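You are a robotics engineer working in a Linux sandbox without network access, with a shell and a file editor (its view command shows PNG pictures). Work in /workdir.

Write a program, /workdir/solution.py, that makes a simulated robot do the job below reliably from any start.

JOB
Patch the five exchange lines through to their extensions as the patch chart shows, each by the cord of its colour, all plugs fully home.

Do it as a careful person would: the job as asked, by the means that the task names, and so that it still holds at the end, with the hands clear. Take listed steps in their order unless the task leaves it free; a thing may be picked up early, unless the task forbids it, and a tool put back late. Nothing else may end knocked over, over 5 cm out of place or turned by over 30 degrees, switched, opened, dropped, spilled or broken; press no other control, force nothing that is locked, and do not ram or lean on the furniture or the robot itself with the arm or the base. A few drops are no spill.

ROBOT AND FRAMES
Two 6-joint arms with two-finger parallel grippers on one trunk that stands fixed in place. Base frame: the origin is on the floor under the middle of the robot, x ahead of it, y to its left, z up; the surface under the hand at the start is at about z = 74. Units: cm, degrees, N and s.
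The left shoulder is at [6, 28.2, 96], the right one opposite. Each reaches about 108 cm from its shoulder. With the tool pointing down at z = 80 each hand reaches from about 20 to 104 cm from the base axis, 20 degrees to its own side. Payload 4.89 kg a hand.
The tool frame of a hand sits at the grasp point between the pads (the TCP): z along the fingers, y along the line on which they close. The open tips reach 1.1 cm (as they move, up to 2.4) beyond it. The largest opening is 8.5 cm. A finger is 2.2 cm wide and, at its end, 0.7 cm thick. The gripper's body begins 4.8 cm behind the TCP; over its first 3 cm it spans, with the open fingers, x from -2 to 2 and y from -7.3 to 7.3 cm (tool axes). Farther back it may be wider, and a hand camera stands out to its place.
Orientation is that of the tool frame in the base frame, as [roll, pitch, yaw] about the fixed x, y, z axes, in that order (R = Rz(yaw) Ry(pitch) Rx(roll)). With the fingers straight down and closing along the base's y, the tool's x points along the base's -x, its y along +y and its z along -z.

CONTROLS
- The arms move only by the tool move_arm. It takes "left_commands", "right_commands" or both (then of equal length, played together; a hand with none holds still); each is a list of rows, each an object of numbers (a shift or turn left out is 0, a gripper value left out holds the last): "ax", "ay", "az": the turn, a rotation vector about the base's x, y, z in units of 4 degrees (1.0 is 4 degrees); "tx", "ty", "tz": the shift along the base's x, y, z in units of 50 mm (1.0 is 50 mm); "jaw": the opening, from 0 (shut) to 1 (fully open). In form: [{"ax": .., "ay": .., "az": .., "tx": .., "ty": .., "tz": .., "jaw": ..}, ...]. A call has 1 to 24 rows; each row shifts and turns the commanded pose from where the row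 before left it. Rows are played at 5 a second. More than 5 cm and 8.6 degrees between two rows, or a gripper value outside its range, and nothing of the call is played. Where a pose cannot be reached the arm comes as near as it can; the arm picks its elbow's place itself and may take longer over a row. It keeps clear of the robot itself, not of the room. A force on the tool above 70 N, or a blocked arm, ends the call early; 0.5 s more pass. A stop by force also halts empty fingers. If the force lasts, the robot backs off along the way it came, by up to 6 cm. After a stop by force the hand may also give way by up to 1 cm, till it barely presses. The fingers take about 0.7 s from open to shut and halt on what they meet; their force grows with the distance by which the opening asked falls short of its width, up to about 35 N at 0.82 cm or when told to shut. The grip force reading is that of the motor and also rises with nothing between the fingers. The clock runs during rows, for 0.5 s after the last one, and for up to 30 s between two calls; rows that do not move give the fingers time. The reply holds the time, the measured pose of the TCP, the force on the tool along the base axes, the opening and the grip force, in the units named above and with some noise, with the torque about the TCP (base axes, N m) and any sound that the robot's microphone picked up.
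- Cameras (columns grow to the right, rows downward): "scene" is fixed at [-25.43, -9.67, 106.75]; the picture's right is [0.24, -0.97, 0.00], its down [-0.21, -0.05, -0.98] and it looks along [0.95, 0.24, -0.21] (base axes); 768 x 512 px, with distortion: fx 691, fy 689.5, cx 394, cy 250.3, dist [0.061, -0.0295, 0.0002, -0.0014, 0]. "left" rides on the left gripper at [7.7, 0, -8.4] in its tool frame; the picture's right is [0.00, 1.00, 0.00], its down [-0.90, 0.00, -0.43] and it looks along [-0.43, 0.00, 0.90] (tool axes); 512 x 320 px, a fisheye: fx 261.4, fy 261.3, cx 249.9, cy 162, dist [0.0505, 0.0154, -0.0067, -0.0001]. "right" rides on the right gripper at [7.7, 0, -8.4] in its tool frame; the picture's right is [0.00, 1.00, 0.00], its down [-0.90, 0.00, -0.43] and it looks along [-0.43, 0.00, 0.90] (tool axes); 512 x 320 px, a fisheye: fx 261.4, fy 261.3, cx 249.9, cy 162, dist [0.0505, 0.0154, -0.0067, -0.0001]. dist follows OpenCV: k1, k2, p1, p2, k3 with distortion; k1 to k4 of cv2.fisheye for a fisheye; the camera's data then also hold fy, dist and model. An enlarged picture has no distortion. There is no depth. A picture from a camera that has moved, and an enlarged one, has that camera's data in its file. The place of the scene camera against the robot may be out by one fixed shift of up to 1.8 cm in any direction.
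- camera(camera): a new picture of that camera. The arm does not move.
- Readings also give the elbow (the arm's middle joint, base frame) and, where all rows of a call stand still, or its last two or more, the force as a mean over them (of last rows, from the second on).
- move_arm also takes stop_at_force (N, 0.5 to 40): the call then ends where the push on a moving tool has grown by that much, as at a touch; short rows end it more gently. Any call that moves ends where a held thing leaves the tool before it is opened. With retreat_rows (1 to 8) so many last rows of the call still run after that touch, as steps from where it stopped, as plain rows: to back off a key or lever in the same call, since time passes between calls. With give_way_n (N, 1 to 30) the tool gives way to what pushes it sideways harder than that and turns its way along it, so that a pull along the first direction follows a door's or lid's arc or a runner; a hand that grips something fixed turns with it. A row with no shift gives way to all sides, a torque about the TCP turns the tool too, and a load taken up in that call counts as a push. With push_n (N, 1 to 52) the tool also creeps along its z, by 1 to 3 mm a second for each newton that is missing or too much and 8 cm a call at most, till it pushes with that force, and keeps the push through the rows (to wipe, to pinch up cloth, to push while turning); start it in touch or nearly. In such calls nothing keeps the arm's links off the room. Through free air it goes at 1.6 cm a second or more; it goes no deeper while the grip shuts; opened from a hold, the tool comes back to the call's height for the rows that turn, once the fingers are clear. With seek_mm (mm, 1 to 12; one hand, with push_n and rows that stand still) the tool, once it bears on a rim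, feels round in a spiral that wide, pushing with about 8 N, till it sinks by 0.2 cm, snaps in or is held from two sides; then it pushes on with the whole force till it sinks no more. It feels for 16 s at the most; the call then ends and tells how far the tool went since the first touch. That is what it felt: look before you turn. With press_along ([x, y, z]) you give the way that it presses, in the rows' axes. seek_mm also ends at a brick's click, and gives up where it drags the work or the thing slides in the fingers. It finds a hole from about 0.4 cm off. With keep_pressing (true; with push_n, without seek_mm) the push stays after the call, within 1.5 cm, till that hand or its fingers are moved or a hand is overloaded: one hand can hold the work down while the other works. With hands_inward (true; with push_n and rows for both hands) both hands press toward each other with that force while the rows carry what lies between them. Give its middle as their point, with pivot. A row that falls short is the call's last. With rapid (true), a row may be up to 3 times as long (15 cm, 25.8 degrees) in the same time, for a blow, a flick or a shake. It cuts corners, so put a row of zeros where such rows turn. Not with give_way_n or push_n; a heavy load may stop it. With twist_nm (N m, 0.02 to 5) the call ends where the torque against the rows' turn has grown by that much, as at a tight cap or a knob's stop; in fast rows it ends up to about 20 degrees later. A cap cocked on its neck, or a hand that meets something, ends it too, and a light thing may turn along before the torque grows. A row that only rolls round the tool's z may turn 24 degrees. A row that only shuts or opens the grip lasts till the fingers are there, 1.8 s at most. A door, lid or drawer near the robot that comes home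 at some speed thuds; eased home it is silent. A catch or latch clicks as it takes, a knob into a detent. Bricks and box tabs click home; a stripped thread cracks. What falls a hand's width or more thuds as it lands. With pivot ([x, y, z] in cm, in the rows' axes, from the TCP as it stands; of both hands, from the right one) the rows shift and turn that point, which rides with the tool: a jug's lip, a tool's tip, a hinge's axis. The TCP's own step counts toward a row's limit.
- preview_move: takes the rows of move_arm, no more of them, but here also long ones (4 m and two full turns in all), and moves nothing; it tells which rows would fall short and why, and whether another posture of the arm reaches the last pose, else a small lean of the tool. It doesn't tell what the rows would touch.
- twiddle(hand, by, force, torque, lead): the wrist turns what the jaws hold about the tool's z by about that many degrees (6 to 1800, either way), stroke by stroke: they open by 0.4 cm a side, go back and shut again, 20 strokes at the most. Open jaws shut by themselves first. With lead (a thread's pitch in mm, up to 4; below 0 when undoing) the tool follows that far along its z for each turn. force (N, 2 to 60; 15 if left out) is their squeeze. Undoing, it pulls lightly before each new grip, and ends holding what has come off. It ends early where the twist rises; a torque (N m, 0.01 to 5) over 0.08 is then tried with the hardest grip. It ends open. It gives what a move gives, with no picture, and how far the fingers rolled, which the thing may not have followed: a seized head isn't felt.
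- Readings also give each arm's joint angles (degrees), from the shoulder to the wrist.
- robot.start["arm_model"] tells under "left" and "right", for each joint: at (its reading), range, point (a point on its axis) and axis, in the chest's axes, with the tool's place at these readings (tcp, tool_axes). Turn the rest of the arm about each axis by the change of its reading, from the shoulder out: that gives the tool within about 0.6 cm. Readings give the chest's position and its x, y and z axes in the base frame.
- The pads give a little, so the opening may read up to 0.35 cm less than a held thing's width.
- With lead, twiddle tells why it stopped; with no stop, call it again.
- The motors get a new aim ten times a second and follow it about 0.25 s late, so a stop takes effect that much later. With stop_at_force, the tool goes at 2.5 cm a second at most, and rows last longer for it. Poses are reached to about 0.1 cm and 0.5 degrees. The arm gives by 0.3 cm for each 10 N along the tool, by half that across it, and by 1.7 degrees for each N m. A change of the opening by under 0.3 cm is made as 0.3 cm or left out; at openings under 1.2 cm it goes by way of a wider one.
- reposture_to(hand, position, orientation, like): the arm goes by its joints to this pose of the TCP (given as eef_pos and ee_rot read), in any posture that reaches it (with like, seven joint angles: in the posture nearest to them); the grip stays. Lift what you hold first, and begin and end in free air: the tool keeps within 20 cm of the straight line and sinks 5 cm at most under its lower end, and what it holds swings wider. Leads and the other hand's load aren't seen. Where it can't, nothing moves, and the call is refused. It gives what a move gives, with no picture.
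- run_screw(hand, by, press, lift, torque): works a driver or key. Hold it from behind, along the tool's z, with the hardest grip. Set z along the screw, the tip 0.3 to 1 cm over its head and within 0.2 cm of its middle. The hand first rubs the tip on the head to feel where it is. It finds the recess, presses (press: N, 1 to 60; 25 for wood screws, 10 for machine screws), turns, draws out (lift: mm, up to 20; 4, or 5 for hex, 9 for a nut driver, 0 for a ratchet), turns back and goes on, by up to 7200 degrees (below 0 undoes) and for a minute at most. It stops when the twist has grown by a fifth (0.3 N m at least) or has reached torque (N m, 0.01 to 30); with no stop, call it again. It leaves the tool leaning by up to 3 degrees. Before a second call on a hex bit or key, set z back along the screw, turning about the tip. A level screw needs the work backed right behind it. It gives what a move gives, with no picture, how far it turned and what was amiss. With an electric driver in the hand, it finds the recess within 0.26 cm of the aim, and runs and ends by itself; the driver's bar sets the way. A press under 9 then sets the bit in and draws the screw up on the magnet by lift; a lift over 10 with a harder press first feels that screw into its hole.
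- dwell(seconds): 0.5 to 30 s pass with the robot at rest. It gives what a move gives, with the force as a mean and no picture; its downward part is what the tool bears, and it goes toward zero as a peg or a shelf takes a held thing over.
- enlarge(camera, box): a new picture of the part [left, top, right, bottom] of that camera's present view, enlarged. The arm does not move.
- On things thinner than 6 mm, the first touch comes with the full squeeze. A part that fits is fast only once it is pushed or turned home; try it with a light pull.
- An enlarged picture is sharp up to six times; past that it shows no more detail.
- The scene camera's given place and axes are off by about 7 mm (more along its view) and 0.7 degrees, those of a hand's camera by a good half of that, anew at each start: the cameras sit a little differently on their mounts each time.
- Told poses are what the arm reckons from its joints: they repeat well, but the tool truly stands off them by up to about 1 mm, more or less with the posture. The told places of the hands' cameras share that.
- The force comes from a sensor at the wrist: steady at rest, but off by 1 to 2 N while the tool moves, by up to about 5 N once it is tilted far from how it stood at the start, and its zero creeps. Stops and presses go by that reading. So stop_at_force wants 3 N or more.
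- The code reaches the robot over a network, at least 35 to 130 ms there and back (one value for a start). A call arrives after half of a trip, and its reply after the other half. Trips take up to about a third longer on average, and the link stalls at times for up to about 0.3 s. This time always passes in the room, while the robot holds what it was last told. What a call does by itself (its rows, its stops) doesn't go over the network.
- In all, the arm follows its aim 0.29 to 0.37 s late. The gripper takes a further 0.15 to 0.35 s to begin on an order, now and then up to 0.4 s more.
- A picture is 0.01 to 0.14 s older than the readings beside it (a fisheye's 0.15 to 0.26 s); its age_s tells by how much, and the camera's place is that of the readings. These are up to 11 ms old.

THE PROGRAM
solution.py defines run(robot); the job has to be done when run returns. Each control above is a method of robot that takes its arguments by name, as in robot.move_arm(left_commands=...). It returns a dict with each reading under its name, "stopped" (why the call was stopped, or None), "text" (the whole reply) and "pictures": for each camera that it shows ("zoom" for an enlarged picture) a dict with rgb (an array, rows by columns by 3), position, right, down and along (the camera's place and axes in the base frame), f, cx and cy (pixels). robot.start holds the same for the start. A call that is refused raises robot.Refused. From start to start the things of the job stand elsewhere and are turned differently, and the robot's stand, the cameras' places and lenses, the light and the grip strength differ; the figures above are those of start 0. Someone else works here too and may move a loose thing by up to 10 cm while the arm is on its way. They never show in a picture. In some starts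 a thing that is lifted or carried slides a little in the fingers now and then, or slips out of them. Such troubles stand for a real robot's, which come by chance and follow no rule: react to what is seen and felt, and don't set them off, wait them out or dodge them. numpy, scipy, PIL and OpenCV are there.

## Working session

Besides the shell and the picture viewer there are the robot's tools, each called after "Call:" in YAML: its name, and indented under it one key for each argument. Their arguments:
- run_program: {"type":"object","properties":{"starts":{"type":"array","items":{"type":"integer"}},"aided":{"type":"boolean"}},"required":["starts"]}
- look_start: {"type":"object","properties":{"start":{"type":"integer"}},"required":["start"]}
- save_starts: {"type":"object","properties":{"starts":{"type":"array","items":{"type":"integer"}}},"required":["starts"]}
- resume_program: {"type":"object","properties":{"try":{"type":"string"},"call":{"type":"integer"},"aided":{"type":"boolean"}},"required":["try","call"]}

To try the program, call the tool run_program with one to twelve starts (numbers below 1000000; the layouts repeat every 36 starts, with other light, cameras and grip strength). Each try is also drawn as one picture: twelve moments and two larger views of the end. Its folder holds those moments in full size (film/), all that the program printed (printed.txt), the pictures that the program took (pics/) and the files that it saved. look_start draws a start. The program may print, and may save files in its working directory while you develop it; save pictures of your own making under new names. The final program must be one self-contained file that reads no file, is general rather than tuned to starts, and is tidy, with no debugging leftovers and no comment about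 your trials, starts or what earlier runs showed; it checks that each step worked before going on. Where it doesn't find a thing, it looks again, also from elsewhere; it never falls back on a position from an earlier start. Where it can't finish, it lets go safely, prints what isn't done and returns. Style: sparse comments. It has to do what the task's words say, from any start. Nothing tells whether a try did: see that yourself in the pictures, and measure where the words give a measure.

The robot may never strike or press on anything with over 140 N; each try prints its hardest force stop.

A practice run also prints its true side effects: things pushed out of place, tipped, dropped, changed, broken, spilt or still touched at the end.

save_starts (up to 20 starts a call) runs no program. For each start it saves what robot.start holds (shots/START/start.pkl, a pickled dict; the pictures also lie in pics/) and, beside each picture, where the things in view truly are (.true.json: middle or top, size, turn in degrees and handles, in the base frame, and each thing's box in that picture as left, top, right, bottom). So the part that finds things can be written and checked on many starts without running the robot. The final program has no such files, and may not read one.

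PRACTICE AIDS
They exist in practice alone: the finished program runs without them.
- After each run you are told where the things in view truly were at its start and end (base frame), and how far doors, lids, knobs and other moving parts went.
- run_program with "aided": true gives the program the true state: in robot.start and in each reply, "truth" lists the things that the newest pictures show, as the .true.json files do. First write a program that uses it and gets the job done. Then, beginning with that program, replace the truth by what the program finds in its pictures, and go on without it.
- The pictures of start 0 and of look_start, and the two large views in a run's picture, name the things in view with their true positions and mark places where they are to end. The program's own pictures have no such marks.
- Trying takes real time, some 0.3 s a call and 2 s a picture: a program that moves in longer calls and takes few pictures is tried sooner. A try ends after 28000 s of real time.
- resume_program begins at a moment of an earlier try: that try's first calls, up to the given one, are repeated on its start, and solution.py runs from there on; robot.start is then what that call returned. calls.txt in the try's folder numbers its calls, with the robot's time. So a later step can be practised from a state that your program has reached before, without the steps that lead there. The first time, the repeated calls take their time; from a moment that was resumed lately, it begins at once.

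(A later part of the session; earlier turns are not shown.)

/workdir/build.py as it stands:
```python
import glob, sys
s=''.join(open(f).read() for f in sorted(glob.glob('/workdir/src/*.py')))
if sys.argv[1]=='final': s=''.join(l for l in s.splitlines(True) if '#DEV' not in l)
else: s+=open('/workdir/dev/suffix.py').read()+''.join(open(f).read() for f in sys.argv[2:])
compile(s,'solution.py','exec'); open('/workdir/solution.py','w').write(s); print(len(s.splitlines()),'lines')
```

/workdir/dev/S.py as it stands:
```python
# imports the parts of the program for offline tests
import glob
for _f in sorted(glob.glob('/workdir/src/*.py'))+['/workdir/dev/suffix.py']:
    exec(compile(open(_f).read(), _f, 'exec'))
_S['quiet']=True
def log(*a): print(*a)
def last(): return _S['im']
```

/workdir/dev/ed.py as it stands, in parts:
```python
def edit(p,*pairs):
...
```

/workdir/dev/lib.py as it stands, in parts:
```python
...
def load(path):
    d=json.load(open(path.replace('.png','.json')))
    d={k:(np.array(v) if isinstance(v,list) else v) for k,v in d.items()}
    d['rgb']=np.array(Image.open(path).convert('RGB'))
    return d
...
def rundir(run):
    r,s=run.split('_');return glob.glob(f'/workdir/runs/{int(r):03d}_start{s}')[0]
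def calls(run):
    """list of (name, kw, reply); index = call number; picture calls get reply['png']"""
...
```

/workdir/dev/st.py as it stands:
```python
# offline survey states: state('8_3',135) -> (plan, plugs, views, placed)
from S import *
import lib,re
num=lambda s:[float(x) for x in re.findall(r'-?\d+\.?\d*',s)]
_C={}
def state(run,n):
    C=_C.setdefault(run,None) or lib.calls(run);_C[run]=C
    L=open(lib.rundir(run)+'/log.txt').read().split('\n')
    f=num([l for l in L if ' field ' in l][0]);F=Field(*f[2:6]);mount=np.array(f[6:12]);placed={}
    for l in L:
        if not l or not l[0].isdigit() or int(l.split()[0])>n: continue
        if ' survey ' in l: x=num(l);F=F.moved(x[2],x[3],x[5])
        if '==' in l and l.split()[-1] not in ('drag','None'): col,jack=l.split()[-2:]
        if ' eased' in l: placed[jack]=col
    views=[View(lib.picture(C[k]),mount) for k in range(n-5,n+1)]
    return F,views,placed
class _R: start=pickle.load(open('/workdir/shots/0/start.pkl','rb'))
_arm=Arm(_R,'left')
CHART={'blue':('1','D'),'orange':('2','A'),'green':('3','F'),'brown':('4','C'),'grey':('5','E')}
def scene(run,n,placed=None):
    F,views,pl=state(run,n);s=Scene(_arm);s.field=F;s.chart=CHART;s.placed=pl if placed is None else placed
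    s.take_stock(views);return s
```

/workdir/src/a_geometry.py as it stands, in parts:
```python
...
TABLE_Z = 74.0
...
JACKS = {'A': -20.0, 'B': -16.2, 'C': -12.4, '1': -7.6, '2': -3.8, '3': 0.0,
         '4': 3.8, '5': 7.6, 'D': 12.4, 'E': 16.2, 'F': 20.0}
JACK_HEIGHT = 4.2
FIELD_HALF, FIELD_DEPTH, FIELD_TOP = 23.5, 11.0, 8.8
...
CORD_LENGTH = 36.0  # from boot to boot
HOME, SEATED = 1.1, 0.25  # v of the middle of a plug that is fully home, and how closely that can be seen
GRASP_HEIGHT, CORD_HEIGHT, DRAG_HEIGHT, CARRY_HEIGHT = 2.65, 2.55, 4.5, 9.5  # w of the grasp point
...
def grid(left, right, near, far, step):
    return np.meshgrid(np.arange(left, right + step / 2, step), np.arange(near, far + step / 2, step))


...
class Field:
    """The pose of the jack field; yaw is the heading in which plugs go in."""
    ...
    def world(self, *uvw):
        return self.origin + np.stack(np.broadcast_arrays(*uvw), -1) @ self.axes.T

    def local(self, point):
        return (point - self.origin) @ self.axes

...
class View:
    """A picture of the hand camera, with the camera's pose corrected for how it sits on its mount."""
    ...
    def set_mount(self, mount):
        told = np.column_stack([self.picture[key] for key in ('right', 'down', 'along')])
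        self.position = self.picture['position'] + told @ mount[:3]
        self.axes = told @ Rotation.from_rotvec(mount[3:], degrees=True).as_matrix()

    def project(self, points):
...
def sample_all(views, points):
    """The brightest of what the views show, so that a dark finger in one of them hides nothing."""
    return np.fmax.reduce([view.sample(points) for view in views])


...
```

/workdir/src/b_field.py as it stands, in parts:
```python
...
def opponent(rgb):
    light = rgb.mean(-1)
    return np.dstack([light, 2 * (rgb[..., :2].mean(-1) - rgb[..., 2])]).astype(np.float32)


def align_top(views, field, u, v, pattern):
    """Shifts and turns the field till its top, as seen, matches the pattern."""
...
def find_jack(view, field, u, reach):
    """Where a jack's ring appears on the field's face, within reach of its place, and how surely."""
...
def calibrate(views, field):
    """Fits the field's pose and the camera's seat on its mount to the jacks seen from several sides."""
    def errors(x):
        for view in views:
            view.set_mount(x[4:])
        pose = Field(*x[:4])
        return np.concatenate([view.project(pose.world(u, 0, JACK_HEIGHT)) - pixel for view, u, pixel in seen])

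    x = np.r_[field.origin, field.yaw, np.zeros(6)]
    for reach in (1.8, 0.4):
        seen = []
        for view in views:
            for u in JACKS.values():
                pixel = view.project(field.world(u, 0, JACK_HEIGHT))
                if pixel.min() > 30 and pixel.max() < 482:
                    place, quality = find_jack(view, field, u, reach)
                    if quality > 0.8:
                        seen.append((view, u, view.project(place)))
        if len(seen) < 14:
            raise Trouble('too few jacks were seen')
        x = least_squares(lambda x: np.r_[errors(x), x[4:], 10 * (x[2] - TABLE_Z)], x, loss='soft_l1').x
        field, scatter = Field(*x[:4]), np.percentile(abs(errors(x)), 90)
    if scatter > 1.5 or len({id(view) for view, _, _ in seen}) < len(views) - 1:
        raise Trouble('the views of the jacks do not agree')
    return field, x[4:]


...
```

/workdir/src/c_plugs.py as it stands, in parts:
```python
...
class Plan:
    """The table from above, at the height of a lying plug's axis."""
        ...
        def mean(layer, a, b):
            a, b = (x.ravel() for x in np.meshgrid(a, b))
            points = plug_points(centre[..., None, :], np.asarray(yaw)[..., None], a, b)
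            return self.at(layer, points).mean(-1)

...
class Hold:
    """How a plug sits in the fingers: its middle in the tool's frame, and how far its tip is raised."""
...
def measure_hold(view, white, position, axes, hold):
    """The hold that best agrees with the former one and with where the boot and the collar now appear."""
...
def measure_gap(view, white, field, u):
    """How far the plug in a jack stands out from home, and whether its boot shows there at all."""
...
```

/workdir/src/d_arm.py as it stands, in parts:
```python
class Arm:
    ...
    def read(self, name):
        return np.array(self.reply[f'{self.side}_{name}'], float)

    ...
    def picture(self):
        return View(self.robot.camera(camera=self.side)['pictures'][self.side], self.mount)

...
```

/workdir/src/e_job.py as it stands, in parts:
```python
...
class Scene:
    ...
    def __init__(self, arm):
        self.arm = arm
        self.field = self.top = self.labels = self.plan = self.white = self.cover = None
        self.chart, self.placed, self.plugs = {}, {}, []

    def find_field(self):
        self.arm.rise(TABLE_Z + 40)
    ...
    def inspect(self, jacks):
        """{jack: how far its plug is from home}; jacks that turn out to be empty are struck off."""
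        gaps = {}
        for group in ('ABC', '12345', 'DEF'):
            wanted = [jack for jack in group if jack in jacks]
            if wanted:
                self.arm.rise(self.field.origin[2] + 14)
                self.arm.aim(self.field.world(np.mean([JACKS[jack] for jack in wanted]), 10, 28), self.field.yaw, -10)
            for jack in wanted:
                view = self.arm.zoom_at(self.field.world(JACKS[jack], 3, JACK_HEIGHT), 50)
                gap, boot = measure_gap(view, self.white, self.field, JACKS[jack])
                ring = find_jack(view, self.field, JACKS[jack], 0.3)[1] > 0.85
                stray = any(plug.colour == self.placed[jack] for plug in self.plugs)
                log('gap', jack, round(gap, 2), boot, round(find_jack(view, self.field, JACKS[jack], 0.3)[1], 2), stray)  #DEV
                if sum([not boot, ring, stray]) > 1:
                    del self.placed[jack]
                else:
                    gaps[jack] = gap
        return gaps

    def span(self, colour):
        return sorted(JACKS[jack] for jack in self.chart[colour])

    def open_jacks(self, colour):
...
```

```bash
cd /workdir/dev && cat > t16.py <<'E'
from st import *
import sys,time
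import S
for run in sys.argv[1:]:
    C=lib.calls(run);L=open(lib.rundir(run)+'/log.txt').read().split('\n')
    f=num([l for l in L if ' field ' in l][0]);out=[]
    S.log=lambda *a:None
    s0=scene(run,[int(l.split()[0]) for l in L if ' survey ' in l][0])
    for l in L:
        if ' gap ' in l:
            k=int(l.split()[0]);jack=l.split()[3]
            last_s=[int(q.split()[0]) for q in L if ' survey ' in q and int(q.split()[0])<k][-1]
            Fk=state(run,last_s)[0]
            v=View(lib.picture(C[k]),np.array(f[6:12]))
            g,b=measure_gap(v,s0.white,Fk,JACKS[jack]);q=find_jack(v,Fk,JACKS[jack],.3)[1]
            out.append('%s %.2f %d %.2f'%(jack,g,b,q))
    print(run,' | '.join(out))
E
python t16.py 9_0 9_1 9_4 9_5 9_6 9_7 9_8 9_9 9_10 9_11 9_22 9_31; python - <<'E'
import json,glob
for s in (0,1,4,10):
  d=json.load(open(glob.glob(f'/workdir/shots/{s}/pics/*left*.true.json')[0]))
  print([{k:v for k,v in t.items() if k in('name','centre','size')} for t in (d if isinstance(d,list) else d.get('things',d)) if t['name'] not in('jack plug','patch cord')])
E
```

```text
9_0 A 0.02 1 0.34 | C 0.04 1 0.74 | 1 0.04 1 0.75 | 2 0.06 1 0.32 | 3 0.04 1 0.77 | 4 0.06 1 0.72 | 5 0.06 1 0.59 | D 0.06 1 0.75 | E 0.06 1 0.55 | F 0.06 1 0.77
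9_1 A 0.06 1 0.35 | C 0.08 1 0.73 | 1 0.04 1 0.76 | 2 0.04 1 0.32 | 3 0.02 1 0.76 | 4 0.02 1 0.72 | 5 0.04 1 0.58 | D 0.02 1 0.77 | E 0.04 1 0.55 | F 0.02 1 0.78
9_4 4 0.10 1 0.70 | A 0.16 1 0.34 | C 0.12 1 0.74 | 1 0.10 1 0.75 | 2 0.10 1 0.32 | 3 0.08 1 0.77 | 4 0.12 1 0.70 | 5 0.08 1 0.58 | D 0.02 1 0.78 | E 0.02 1 0.56 | F -0.00 1 0.78
9_5 A 0.10 1 0.35 | C 0.10 1 0.76 | 1 0.08 1 0.74 | 2 0.12 1 0.33 | 3 0.08 1 0.76 | 4 0.12 1 0.73 | 5 0.10 1 0.61 | D 0.12 1 0.76 | E 0.12 1 0.56 | F 0.14 1 0.77
9_6 A 0.06 1 0.33 | C 0.06 1 0.73 | 1 -0.00 1 0.75 | 2 0.02 1 0.31 | 4 -0.00 1 0.74 | 5 -0.00 1 0.59 | D 0.02 1 0.76 | E 0.02 1 0.53 | F 0.46 1 0.60 | F 0.02 1 0.79 | A 0.04 1 0.33 | C 0.02 1 0.74 | 1 0.04 1 0.75 | 2 0.06 1 0.30 | 3 0.04 1 0.77 | 4 0.06 1 0.72 | 5 0.06 1 0.58 | D 0.04 1 0.76 | E 0.04 1 0.54 | F 0.04 1 0.79
9_7 C -0.10 1 0.00 | A -0.08 1 0.00 | C -0.08 1 0.00 | 1 -0.08 1 0.00 | 2 -0.08 1 0.00 | 3 -0.10 1 0.00 | 4 -0.08 1 0.00 | 5 -0.08 1 0.00 | D -0.12 1 0.00 | E -0.10 1 0.00 | F -0.12 1 0.00
9_8 A 0.08 1 0.34 | C 0.08 1 0.73 | 1 0.10 1 0.75 | 2 0.10 1 0.31 | 3 0.08 1 0.77 | 4 0.10 1 0.69 | 5 0.12 1 0.57 | D 0.10 1 0.76 | E 0.12 1 0.51 | F 0.10 1 0.77
9_9 A 0.02 1 0.33 | C 0.04 1 0.73 | 1 0.04 1 0.76 | 2 0.04 1 0.30 | 3 0.02 1 0.77 | 4 0.04 1 0.70 | 5 0.04 1 0.57 | D 0.04 1 0.78 | E 0.06 1 0.52 | F 0.06 1 0.78
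9_10 A 0.04 1 0.34 | C 0.04 1 0.72 | 1 0.04 1 0.76 | 2 0.04 1 0.30 | 3 0.04 1 0.77 | 4 0.06 1 0.68 | 5 0.06 1 0.58 | D 0.10 1 0.74 | E 0.06 1 0.49 | F 0.04 1 0.79
9_11 A 0.04 1 0.32 | C 0.04 1 0.74 | 1 0.06 1 0.74 | 2 0.08 1 0.29 | 3 0.06 1 0.75 | 4 0.08 1 0.72 | 5 0.08 1 0.57 | D 0.08 1 0.76 | E 0.08 1 0.53 | F 0.06 1 0.77
9_22 A 0.20 1 0.00 | C 0.20 1 0.00 | 1 0.24 1 0.00 | 2 0.22 1 0.00 | 3 0.22 1 0.00 | 4 0.22 1 0.00 | 5 0.24 1 0.00 | D 0.20 1 0.00 | E 0.20 1 0.00 | F 0.18 1 0.00
9_31 A 0.04 1 0.34 | C 0.06 1 0.73 | 1 0.02 1 0.76 | 2 0.04 1 0.31 | 3 0.04 1 0.77 | 4 0.04 1 0.70 | 5 0.06 1 0.59 | D 0.06 1 0.76 | E 0.06 1 0.54 | F -0.06 0 0.93
[{'name': 'jack field', 'centre': [70.3, -2.8, 78.4], 'size': [47.0, 11.0, 8.8]}]
[{'name': 'jack field', 'centre': [69.1, -7.1, 78.4], 'size': [47.0, 11.0, 8.8]}]
[{'name': 'jack field', 'centre': [70.7, -5.9, 78.4], 'size': [47.0, 11.0, 8.8]}]
[{'name': 'jack field', 'centre': [66.1, -10.5, 78.4], 'size': [47.0, 11.0, 8.8]}]
```

```bash
cd /workdir && for s in 0 1 4 5 6 7 8 9 10 11 22 31; do echo "$s: $(grep ' field ' runs/009_start$s/log.txt | cut -d' ' -f4-) | $(grep ' ring ' runs/009_start$s/log.txt | sed -n '1p;4p' | cut -d' ' -f4- | tr '\n' ' ')"; done; cd dev; python - <<'E'
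from st import *
for run in ['9_0','9_7','9_22','9_6','9_10']:
    C=lib.calls(run)
    T=[c[2].get('truth') for c in C if c[2].get('truth')]
    t=[x for tt in T[:8] for x in tt if x['name']=='jack field'][0]
    print(run,{k:v for k,v in t.items() if k!='box'})
    p=lib.picture([c for c in C if c[0]=='camera'][0]);print({k:v for k,v in p.items() if k in('f','fy','cx','cy','dist')})
E
```

```text
0: [66.6   1.25 73.95] -47.19587362168904 [ 0.38  0.43  0.24 -0.39 -0.22  0.14] | [-0.09 -0.   -0.04] 0.9 [-0.06 -0.   -0.04] 0.89 
1: [65.64 -2.92 73.99] -50.72915964236411 [ 0.06 -0.21 -0.96  0.01  0.45  0.11] | [0.03 0.   0.06] 0.92 [ 0.06 -0.    0.07] 0.91 
4: [66.96 -1.89 73.91] -48.91933255222203 [-0.25 -0.04  0.05 -0.61  0.88 -0.07] | [ 0.14 -0.   -0.06] 0.89 [ 0.16 -0.   -0.02] 0.9 
5: [68.07 -0.45 73.98] -47.88480584082601 [-0.07  0.16 -0.5  -0.47  0.16  0.24] | [-0.02 -0.   -0.07] 0.89 [-0.04 -0.   -0.04] 0.9 
6: [62.9  -3.99 73.86] -44.67608871496337 [-0.16 -0.18  0.27 -0.37  0.05 -0.58] | [0.01 0.   0.02] 0.92 [-0.02  0.    0.04] 0.92 
7: [66.83 -5.06 73.64] -48.116679655082905 [ 0.02 -0.44  0.17  0.37 -0.24 -0.71] | [-0.08  0.    0.08] 0.55 [-0.11  0.    0.11] 0.63 
8: [66.67 -1.62 73.94] -41.90174538523352 [-0.59 -0.29 -0.36  0.16  0.25 -0.11] | [-0.01 -0.   -0.06] 0.88 [ 0.01  0.   -0.04] 0.87 
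9: [68.58 -4.69 73.96] -43.24785758401084 [ 0.52 -0.26 -0.26 -0.27 -0.1  -0.05] | [0.05 0.   0.03] 0.92 [ 0.02 -0.    0.05] 0.93 
10: [62.1  -6.65 73.83] -43.94982704505865 [ 0.34 -0.24 -0.   -0.37  0.16  0.3 ] | [-0.02 -0.    0.07] 0.9 [-0.05  0.    0.05] 0.92 
11: [65.42 -5.23 73.94] -45.95092102985465 [ 0.02  0.09 -0.81 -0.43 -0.06  0.11] | [-0.11 -0.    0.01] 0.91 [-0.09  0.    0.01] 0.91 
22: [66.86 -1.99 73.93] -44.833703709429116 [-0.19  0.12  0.01  0.47  0.2   0.13] | [ 0.01 -0.   -0.12] 0.88 [-0.04  0.   -0.11] 0.88 
31: [64.44 -6.23 73.93] -43.3884403096294 [-0.4   0.11 -0.63  0.01 -0.47 -0.  ] | [-0.03 -0.    0.01] 0.91 [-0.03  0.    0.  ] 0.9 
9_0 {'name': 'jack field', 'centre': [70.3, -2.8, 78.4], 'size': [47.0, 11.0, 8.8], 'yaw': -137.0, 'tilt': 0, 'foot_top_z': [74.0, 82.8]}
{'f': 261.4, 'cx': 249.9, 'cy': 162.0, 'fy': 261.3, 'dist': array([ 0.05,  0.02, -0.01, -0.  ])}
9_7 {'name': 'jack field', 'centre': [70.6, -9.2, 78.4], 'size': [47.0, 11.0, 8.8], 'yaw': -138.0, 'tilt': 0, 'foot_top_z': [74.0, 82.8]}
{'f': 261.4, 'cx': 249.9, 'cy': 162.0, 'fy': 261.3, 'dist': array([ 0.05,  0.02, -0.01, -0.  ])}
9_22 {'name': 'jack field', 'centre': [70.7, -5.8, 78.4], 'size': [47.0, 11.0, 8.8], 'yaw': -135.0, 'tilt': 0, 'foot_top_z': [74.0, 82.8]}
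{'f': 261.4, 'cx': 249.9, 'cy': 162.0, 'fy': 261.3, 'dist': array([ 0.05,  0.02, -0.01, -0.  ])}
9_6 {'name': 'jack field', 'centre': [66.9, -7.8, 78.4], 'size': [47.0, 11.0, 8.8], 'yaw': -135.0, 'tilt': 0, 'foot_top_z': [74.0, 82.8]}
{'f': 261.4, 'cx': 249.9, 'cy': 162.0, 'fy': 261.3, 'dist': array([ 0.05,  0.02, -0.01, -0.  ])}
9_10 {'name': 'jack field', 'centre': [66.1, -10.5, 78.4], 'size': [47.0, 11.0, 8.8], 'yaw': -134.0, 'tilt': 0, 'foot_top_z': [74.0, 82.8]}
{'f': 261.4, 'cx': 249.9, 'cy': 162.0, 'fy': 261.3, 'dist': array([ 0.05,  0.02, -0.01, -0.  ])}
```

```bash
cd /workdir/dev; python - <<'E'
from st import *
C=lib.calls('9_7')
for k in [k for k in range(34) if C[k][0]=='enlarge']:
    p=lib.picture(C[k]);r=C[k][2];R=Rotation.from_euler('xyz',r['left_ee_rot'],degrees=True).as_matrix()
    print(k,C[k][1]['box'],p['f'],p['cx'],p['cy'],R.T@p['along'],R.T@p['right'],(p['position']-r['left_eef_pos'])@R)
E
```

```text
  File "<stdin>", line 4, in <module>
KeyError: 'left_ee_rot'
```

```bash
cd /workdir/dev; python - <<'E'
from st import *
C=lib.calls('9_7')
for k in [k for k in range(34) if C[k][0]=='enlarge']:
    p=lib.picture(C[k]);r=[c[2] for c in C[:k] if 'left_ee_rot' in c[2]][-1];R=Rotation.from_euler('xyz',r['left_ee_rot'],degrees=True).as_matrix()
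    print(k,C[k][1]['box'],p['f'],p['cx'],p['cy'],R.T@p['along'],R.T@p['right'],(p['position']-r['left_eef_pos'])@R)
E
```

```text
7 [164, 150, 334, 320] 682.6 258.6 33.8 [-0.43  0.    0.9 ] [ 0.  1. -0.] [ 7.67  0.01 -8.36]
9 [165, 119, 335, 289] 710.9 255.4 125.2 [-0.43  0.    0.9 ] [-0.  1. -0.] [ 7.7  -0.   -8.36]
11 [165, 75, 335, 245] 739.1 255.4 262.3 [-0.43  0.    0.9 ] [-0.  1. -0.] [ 7.73  0.03 -8.38]
13 [164, 37, 334, 207] 713.2 258.7 380.3 [-0.43  0.    0.9 ] [-0.  1. -0.] [ 7.77  0.01 -8.42]
15 [165, 74, 335, 244] 738.2 255.4 265.4 [-0.43  0.    0.9 ] [-0.  1. -0.] [ 7.74 -0.03 -8.37]
17 [164, 119, 334, 289] 711.4 258.7 125.2 [-0.43  0.    0.9 ] [ 0.  1. -0.] [ 7.69  0.01 -8.38]
19 [115, 5, 385, 275] 407.8 255.6 303.7 [-0.43  0.    0.9 ] [-0.  1. -0.] [ 7.74  0.01 -8.43]
21 [178, 0, 322, 144] 795.2 255.4 566.5 [-0.43  0.    0.9 ] [ 0.  1. -0.] [ 7.68  0.03 -8.37]
22 [178, 108, 322, 252] 878.8 255.4 189.7 [-0.43  0.    0.9 ] [ 0.  1. -0.] [ 7.68  0.05 -8.37]
23 [56, 0, 200, 144] 627.0 632.9 542.3 [-0.43  0.    0.9 ] [ 0.  1. -0.] [ 7.68  0.05 -8.37]
24 [56, 108, 200, 252] 709.5 648.8 193.2 [-0.43  0.    0.9 ] [ 0.  1. -0.] [ 7.68  0.05 -8.36]
25 [300, 0, 444, 144] 626.7 -121.8 542.3 [-0.43  0.    0.9 ] [ 0.  1. -0.] [ 7.68  0.05 -8.36]
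26 [300, 108, 444, 252] 709.0 -137.8 193.0 [-0.43  0.    0.9 ] [ 0.  1. -0.] [ 7.67  0.04 -8.37]
28 [154, 22, 344, 212] 620.9 258.4 382.1 [-0.43  0.    0.9 ] [ 0.  1. -0.] [ 7.68  0.04 -8.38]
```

```bash
cd /workdir/dev; cat > t17.py <<'E'
from st import *
import S,sys
S.log=lambda *a:None
def data(run):
    C=lib.calls(run);L=open(lib.rundir(run)+'/log.txt').read().split('\n')
    fl=[l for l in L if ' field ' in l][0];n=int(fl.split()[0]);f=num(fl)
    idx=[k for k in range(n+1) if C[k][0]=='enlarge'][-6:]
    F=Field(*f[2:6]);m=np.array(f[6:12])
    views=[View(lib.picture(C[k]),m) for k in idx];seen=[]
    for view in views:
        for u in JACKS.values():
            pixel=view.project(F.world(u,0,JACK_HEIGHT))
            if pixel.min()>30 and pixel.max()<482:
                place,q=find_jack(view,F,u,.4)
                if q>.8: seen.append((view,u,view.project(place)))
    return F,m,views,seen
def fit(F,m,views,seen,free,zw=0):
    def errors(x):
        pose=Field(*x[:4]);out=[]
        for v in views: v.set_mount(x[4:10])
        for v,u,px in seen:
            q=(pose.world(u,0,JACK_HEIGHT)-v.position)@v.axes;r=np.hypot(*q[:2]);a=np.arctan2(r,q[2])
            a2=a*(1+x[10]/100*free[0]+x[11]/100*free[1]*a*a)
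            out.append(v.centre+v.picture['f']*q[:2]/r*np.tan(a2)-px)
        return np.concatenate(out)
    x=np.r_[F.origin,F.yaw,m,0,0]
    x=least_squares(lambda x:np.r_[errors(x),x[4:10]*.5,x[10:]*.3,zw*(x[2]-74)],x,loss='soft_l1').x
    return x,errors(x).std()
if __name__=='__main__':
  for run in sys.argv[1:]:
    D=data(run)
    for free in ((0,0),(1,0),(1,1)):
        x,e=fit(*D,free);print(run,len(D[3]),free,x[:3],x[4:10],x[10:],round(e,3))
E
python t17.py 9_0 9_7 9_22 9_6 9_10 9_4 9_5
```

```text
9_0 28 (0, 0) [66.61  1.25 73.95] [ 0.39  0.43  0.24 -0.39 -0.23  0.14] [0. 0.] 0.266
9_0 28 (1, 0) [66.6   1.25 73.95] [ 0.39  0.44  0.31 -0.36 -0.23  0.14] [-0.26  0.  ] 0.265
9_0 28 (1, 1) [66.6   1.25 73.95] [ 0.39  0.44  0.28 -0.37 -0.23  0.14] [-0.09 -0.51] 0.263
9_7 28 (0, 0) [66.83 -5.06 73.64] [ 0.03 -0.44  0.17  0.37 -0.25 -0.72] [0. 0.] 0.41
9_7 28 (1, 0) [66.83 -5.06 73.64] [ 0.03 -0.46  0.07  0.33 -0.25 -0.72] [0.34 0.  ] 0.408
9_7 28 (1, 1) [66.83 -5.06 73.64] [ 0.03 -0.46  0.12  0.34 -0.25 -0.72] [0.14 0.59] 0.407
9_22 29 (0, 0) [66.86 -1.99 73.92] [-0.21  0.12  0.    0.48  0.24  0.13] [0. 0.] 0.26
9_22 29 (1, 0) [66.86 -1.99 73.92] [-0.21  0.11 -0.05  0.46  0.24  0.13] [0.19 0.  ] 0.259
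9_22 29 (1, 1) [66.86 -1.99 73.92] [-0.2   0.12 -0.09  0.46  0.23  0.13] [ 0.43 -1.04] 0.247
9_6 28 (0, 0) [62.9  -3.99 73.86] [-0.16 -0.18  0.27 -0.38  0.04 -0.58] [0. 0.] 0.2
9_6 28 (1, 0) [62.9  -3.99 73.86] [-0.16 -0.17  0.31 -0.37  0.05 -0.58] [-0.13  0.  ] 0.199
9_6 28 (1, 1) [62.9  -3.99 73.86] [-0.16 -0.17  0.32 -0.36  0.05 -0.58] [-0.2   0.19] 0.199
9_10 28 (0, 0) [62.1  -6.65 73.83] [ 0.34 -0.25 -0.   -0.38  0.16  0.3 ] [0. 0.] 0.325
9_10 28 (1, 0) [62.1  -6.64 73.83] [ 0.34 -0.24  0.02 -0.37  0.16  0.3 ] [-0.08  0.  ] 0.325
9_10 28 (1, 1) [62.1  -6.64 73.83] [ 0.34 -0.24  0.09 -0.36  0.16  0.3 ] [-0.38  0.85] 0.319
9_4 28 (0, 0) [66.96 -1.89 73.91] [-0.26 -0.04  0.06 -0.62  0.9  -0.07] [0. 0.] 0.356
9_4 28 (1, 0) [66.96 -1.89 73.91] [-0.26 -0.02  0.16 -0.58  0.89 -0.07] [-0.38  0.  ] 0.353
9_4 28 (1, 1) [66.96 -1.89 73.91] [-0.26 -0.02  0.24 -0.57  0.89 -0.07] [-0.71  0.96] 0.346
9_5 28 (0, 0) [68.07 -0.45 73.98] [-0.07  0.16 -0.5  -0.47  0.17  0.24] [0. 0.] 0.212
9_5 28 (1, 0) [68.07 -0.45 73.98] [-0.07  0.2  -0.31 -0.39  0.16  0.24] [-0.66  0.  ] 0.201
9_5 28 (1, 1) [68.07 -0.45 73.98] [-0.07  0.2  -0.34 -0.39  0.16  0.24] [-0.53 -0.35] 0.2
```

```bash
cd /workdir; for s in 7 22 0; do echo "== $s"; grep -E ' down | hold | enter |survey' runs/009_start$s/log.txt | cut -c1-150 | head -14; done
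```

```text
== 7
26 32 survey [0.05 0.12 0.  ] -0.01 0.98
32 47 down [-0.06  0.05 -0.02] [ 0.3 -0.1  0.3] None
38 63 hold seen [-1.53  0.    1.93] -0.8 true [-1.58  0.16  1.64] 90 [77.3, 79.0] 0.1
41 67 enter 0.31 [-0.19  0.36  0.1 ] stopped in row 10 (left hand): the force on the tool changed by as much as was asked; the commanded pose now lies
53 84 survey [0.03 0.04 0.  ] 0.03 0.98
59 97 down [-0.06  0.    0.03] [0.1 0.4 0.6] None
65 111 hold seen [-1.44  0.    1.96] 0.2 true [-1.47  0.11  1.57] 90 [77.4, 79.1] 0.3
68 117 enter 1.57 [ 0.68  3.43 -2.3 ] None
79 128 survey [-0. -0.  0.] -0.03 0.98
85 142 down [ 0.03  0.08 -0.01] [0.  0.2 0.2] None
91 161 hold seen [-1.54  0.    1.92] 0.3 true [-1.63  0.15  1.63] 90 [77.5, 79.0] 0.2
94 166 enter 1.41 [ 0.16 -3.48 -1.5 ] stopped in row 13 (left hand): the force on the tool changed by as much as was asked; the commanded pose now lie
106 180 survey [0.01 0.02 0.  ] -0.02 0.96
112 194 down [-0.03 -0.01 -0.  ] [0.1 0.5 0. ] None
== 22
26 34 survey [ 0.   -0.07  0.  ] -0.06 0.99
32 49 down [-0.05  0.02  0.06] [ 0.4 -0.2  0.2] None
38 63 hold seen [-1.3   0.    2.05] -0.4 true [-1.32 -0.04  1.93] 90 [77.6, 79.0] -0.2
41 67 enter 0.03 [-0.14 -0.57  0.4 ] stopped in row 8 (left hand): the force on the tool changed by as much as was asked; the commanded pose now lies 
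54 86 survey [ 0.05 -0.02  0.  ] 0.01 0.97
60 100 down [-0.04  0.01 -0.06] [-0.3 -0.2  0.2] None
66 113 hold seen [-1.36  0.    1.91] -0.1 true [-1.48 -0.04  1.88] 90 [77.4, 79.1] 0.1
69 118 enter 1.08 [-0.2  -3.32 -0.6 ] stopped in row 13 (left hand): the force on the tool changed by as much as was asked; the commanded pose now lie
81 132 survey [-0.02  0.    0.  ] -0.0 0.98
87 146 down [0.04 0.05 0.01] [0.2 0.2 0.2] None
100 164 survey [-0.01  0.02  0.  ] 0.01 0.98
106 178 down [ 0.01 -0.08 -0.04] [ 0.  -0.1  0.8] None
112 198 hold seen [-1.23  0.    1.9 ] 1.3 true [-1.31 -0.06  1.85] 90 [77.5, 79.0] -0.2
115 202 enter -0.1 [0.57 0.28 0.5 ] stopped in row 7 (left hand): the force on the tool changed by as much as was asked; the commanded pose now lies o
== 0
26 32 survey [ 0.05 -0.02  0.  ] -0.03 0.99
32 47 down [0.02 0.01 0.01] [-0.2 -0.3  0.5] None
38 60 hold seen [-1.4   0.    1.97] -0.3 true [-1.46  0.04  1.94] 90 [77.5, 79.0] 0.0
44 69 enter 1.24 [ 0.96 -2.51 -2.  ] stopped in row 12 (left hand): the force on the tool changed by as much as was asked; the commanded pose now lies
55 80 survey [-0.   -0.02  0.  ] -0.0 0.99
61 94 down [ 0.04  0.06 -0.04] [-0.2 -0.2  0.4] None
68 107 hold seen [-1.44  0.    1.92] 0.1 true [-1.56  0.    1.81] 90 [77.5, 79.0] 0.3
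72 112 enter 0.05 [ 0.92 -0.11 -0.1 ] stopped in row 7 (left hand): the force on the tool changed by as much as was asked; the commanded pose now lies
85 131 survey [-0.04 -0.01  0.  ] 0.01 0.99
92 147 down [-0.12  0.04  0.01] [ 0.  -0.1  0.7] None
98 159 hold seen [-1.4   0.    1.97] -0.1 true [-1.43  0.03  1.92] 89 [77.4, 79.1] -0.5
104 168 enter 1.69 [-0.69  0.45  0.1 ] stopped in row 13 (left hand): the force on the tool changed by as much as was asked; the commanded pose now li
115 179 survey [0.02 0.03 0.  ] -0.0 0.99
121 193 down [ 0.01  0.01 -0.04] [-0.2  0.1  0.3] None
```

```bash
cd /workdir/dev; cat > t18.py <<'E'
from t17 import *
for run in sys.argv[1:]:
    D=data(run);C=lib.calls(run);L=open(lib.rundir(run)+'/log.txt').read().split('\n')
    sv=[int(q.split()[0]) for q in L if ' survey ' in q]
    for zw in (0,300):
        x,e=fit(*D,(0,0),zw);F=Field(*x[:4]);m=x[4:10]
        for v in D[2]: v.set_mount(m)
        u,v=grid(-22.5,22.5,-4.2,-0.2,0.1)
        top=(u,v,opponent(cv2.GaussianBlur(sample_all(D[2],F.world(u,v,FIELD_TOP)),(0,0),.7)))
        rings,gaps,holds=[],[],[];white=None;F0=F
        for l in L:
            if not l or not l[0].isdigit(): continue
            k=int(l.split()[0])
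            if ' survey ' in l and (k in sv[:4] or k==sv[-1]):
                views=[View(lib.picture(C[j]),m) for j in range(k-5,k+1)];F,_=align_top(views,F,*top)
                if white is None: white=Plan(views,F,(-44,44,-8,46),.1).white;first=F0.local(F.origin)
            if '==' in l: jack=l.split()[-1]
            if ' ring ' in l and k<sv[4]:
                rings.append(F.local(find_jack(View(lib.picture(C[k]),m),F,JACKS[jack],.6)[0])-[JACKS[jack],0,JACK_HEIGHT])
            if ' hold seen' in l and 'true' in l:
                r=[c[2] for c in C[:k] if 'left_ee_rot' in c[2]][-1];R=Rotation.from_euler('xyz',r['left_ee_rot'],degrees=True).as_matrix()
                y=num(l);h=measure_hold(View(lib.picture(C[k]),m),white,np.array(r['left_eef_pos']),R,Hold(np.array([y[2],0,1.95])))
                holds.append(h.centre-y[6:9])
            if ' gap ' in l and k>sv[-1]:
                gaps.append(measure_gap(View(lib.picture(C[k]),m),white,F,JACKS[l.split()[3]])[0])
        print(run,zw,'z %.2f e %.2f'%(x[2],e),'survey',first[:2],'ring',np.mean(rings,0)[[0,2]],'hold',np.median(holds,0),'gap %.2f'%np.median(gaps))
E
python t18.py 9_0 9_7 9_22 9_6 9_10 9_4 9_5 9_8; python - <<'E'
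import json,glob
Z=set()
for f in glob.glob('/workdir/shots/*/pics/*.true.json'):
    d=json.load(open(f))
    for t in (d if isinstance(d,list) else d.get('things',d)):
        if t['name']=='jack field': Z.add(tuple(t['foot_top_z']))
print(Z)
E
```

```text
9_0 0 z 73.95 e 0.27 survey [ 0.05 -0.03] ring [-0.07 -0.05] hold [ 0.06 -0.01  0.06] gap 0.08
9_0 300 z 74.00 e 0.31 survey [ 0.06 -0.03] ring [-0.08 -0.05] hold [-0.01 -0.01  0.04] gap 0.06
9_7 0 z 73.64 e 0.41 survey [0.06 0.12] ring [-0.11  0.12] hold [ 0.03 -0.15  0.38] gap -0.08
9_7 300 z 74.00 e 1.09 survey [0.05 0.21] ring [-0.1   0.21] hold [-0.44 -0.15  0.29] gap -0.33
9_22 0 z 73.92 e 0.26 survey [-0.02 -0.06] ring [ 0.01 -0.1 ] hold [0.09 0.05 0.06] gap 0.22
9_22 300 z 74.00 e 0.35 survey [-0.02 -0.05] ring [ 0.01 -0.09] hold [-0.02  0.05  0.05] gap 0.18
9_6 0 z 73.86 e 0.20 survey [-0.    0.03] ring [0.01 0.05] hold [ 0.   -0.01  0.17] gap 0.03
9_6 300 z 74.00 e 0.44 survey [-0.01  0.04] ring [0.02 0.05] hold [-0.18 -0.01  0.13] gap -0.03
9_10 0 z 73.83 e 0.32 survey [0.01 0.03] ring [-0.02  0.04] hold [ 0.08 -0.04  0.15] gap 0.04
9_10 300 z 74.00 e 0.57 survey [0.01 0.03] ring [-0.01  0.04] hold [-0.13 -0.04  0.12] gap -0.04
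9_4 0 z 73.91 e 0.36 survey [-0.12 -0.09] ring [ 0.16 -0.06] hold [ 0.14 -0.03  0.14] gap 0.11
9_4 300 z 74.00 e 0.43 survey [-0.12 -0.09] ring [ 0.16 -0.05] hold [ 0.04 -0.03  0.12] gap 0.07
9_5 0 z 73.98 e 0.21 survey [ 0.03 -0.05] ring [-0.02 -0.06] hold [ 0.05 -0.04  0.02] gap 0.11
9_5 300 z 74.00 e 0.22 survey [ 0.03 -0.05] ring [-0.02 -0.06] hold [ 0.02 -0.04  0.02] gap 0.10
9_8 0 z 73.94 e 0.22 survey [ 0.01 -0.08] ring [ 0.02 -0.05] hold [ 0.06 -0.04  0.06] gap 0.10
9_8 300 z 74.00 e 0.28 survey [-0.   -0.07] ring [ 0.03 -0.04] hold [-0.02 -0.04  0.04] gap 0.06
{(74.0, 82.8)}
```

```bash
cd /workdir/dev; cat > e1.py <<'E'
from ed import edit
edit('/workdir/src/b_field.py',
("10 * (x[2] - TABLE_Z)], x, loss='soft_l1').x","20 * (x[2] - TABLE_Z)], x, loss='soft_l1', f_scale=2).x"),
("scatter > 1.5","scatter > 2"))
edit('/workdir/src/a_geometry.py',("HOME, SEATED = 1.1, 0.25","HOME, SEATED = 1.1, 0.2"))
edit('/workdir/src/e_job.py',
("""        self.chart, self.placed, self.plugs = {}, {}, []
""","""        self.chart, self.placed, self.plugs = {}, {}, []
        self.usual_gap = 0.0
"""),
("find_jack(view, self.field, JACKS[jack], 0.3)[1] > 0.85","find_jack(view, self.field, JACKS[jack], 0.9)[1] > 0.85"),
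("round(find_jack(view, self.field, JACKS[jack], 0.3)[1], 2)","round(find_jack(view, self.field, JACKS[jack], 0.9)[1], 2)"),
("""                    gaps[jack] = gap
        return gaps
""","""                    gaps[jack] = gap
        # What most plugs have in common is an error of the view.
        if len(gaps) > 4:
            self.usual_gap = np.clip(np.median(list(gaps.values())), -0.3, 0.3)
        return {jack: gap - self.usual_gap for jack, gap in gaps.items()}
"""))
E
python e1.py; sed -i 's/JACKS\[jack\],.3)/JACKS[jack],.9)/' t16.py; python t16.py 9_7 9_22 9_31 9_4; python t15.py 9_7 9_6 9_10 | grep ^9
```

```text
9_7 C -0.10 1 0.73 | A -0.08 1 0.34 | C -0.08 1 0.72 | 1 -0.08 1 0.77 | 2 -0.08 1 0.31 | 3 -0.10 1 0.78 | 4 -0.08 1 0.70 | 5 -0.08 1 0.57 | D -0.12 1 0.78 | E -0.10 1 0.53 | F -0.12 1 0.80
9_22 A 0.20 1 0.33 | C 0.20 1 0.71 | 1 0.24 1 0.74 | 2 0.22 1 0.30 | 3 0.22 1 0.76 | 4 0.22 1 0.68 | 5 0.24 1 0.57 | D 0.20 1 0.76 | E 0.20 1 0.53 | F 0.18 1 0.75
9_31 A 0.04 1 0.34 | C 0.06 1 0.73 | 1 0.02 1 0.76 | 2 0.04 1 0.31 | 3 0.04 1 0.77 | 4 0.04 1 0.70 | 5 0.06 1 0.59 | D 0.06 1 0.76 | E 0.06 1 0.54 | F -0.06 0 0.93
9_4 4 0.10 1 0.70 | A 0.16 1 0.34 | C 0.12 1 0.74 | 1 0.10 1 0.75 | 2 0.10 1 0.32 | 3 0.08 1 0.77 | 4 0.12 1 0.70 | 5 0.08 1 0.58 | D 0.02 1 0.78 | E 0.02 1 0.56 | F -0.00 1 0.78
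9_7 [ 0.01 -0.01  0.1 ] -0.0 73.74 [ 0.01  0.13 -0.04  0.12 -0.   -0.  ] 0.5
9_6 [0.01 0.   0.06] -0.0 73.92 [-0.01  0.08 -0.02  0.06  0.   -0.  ] 0.4
9_10 [0.   0.   0.07] 0.0 73.9 [-0.    0.09 -0.02  0.07  0.   -0.01] 0.4
```

```bash
cd /workdir && python build.py dev && mkdir -p dev/src_010 && cp src/*.py dev/src_010/
```

```text
1319 lines
```

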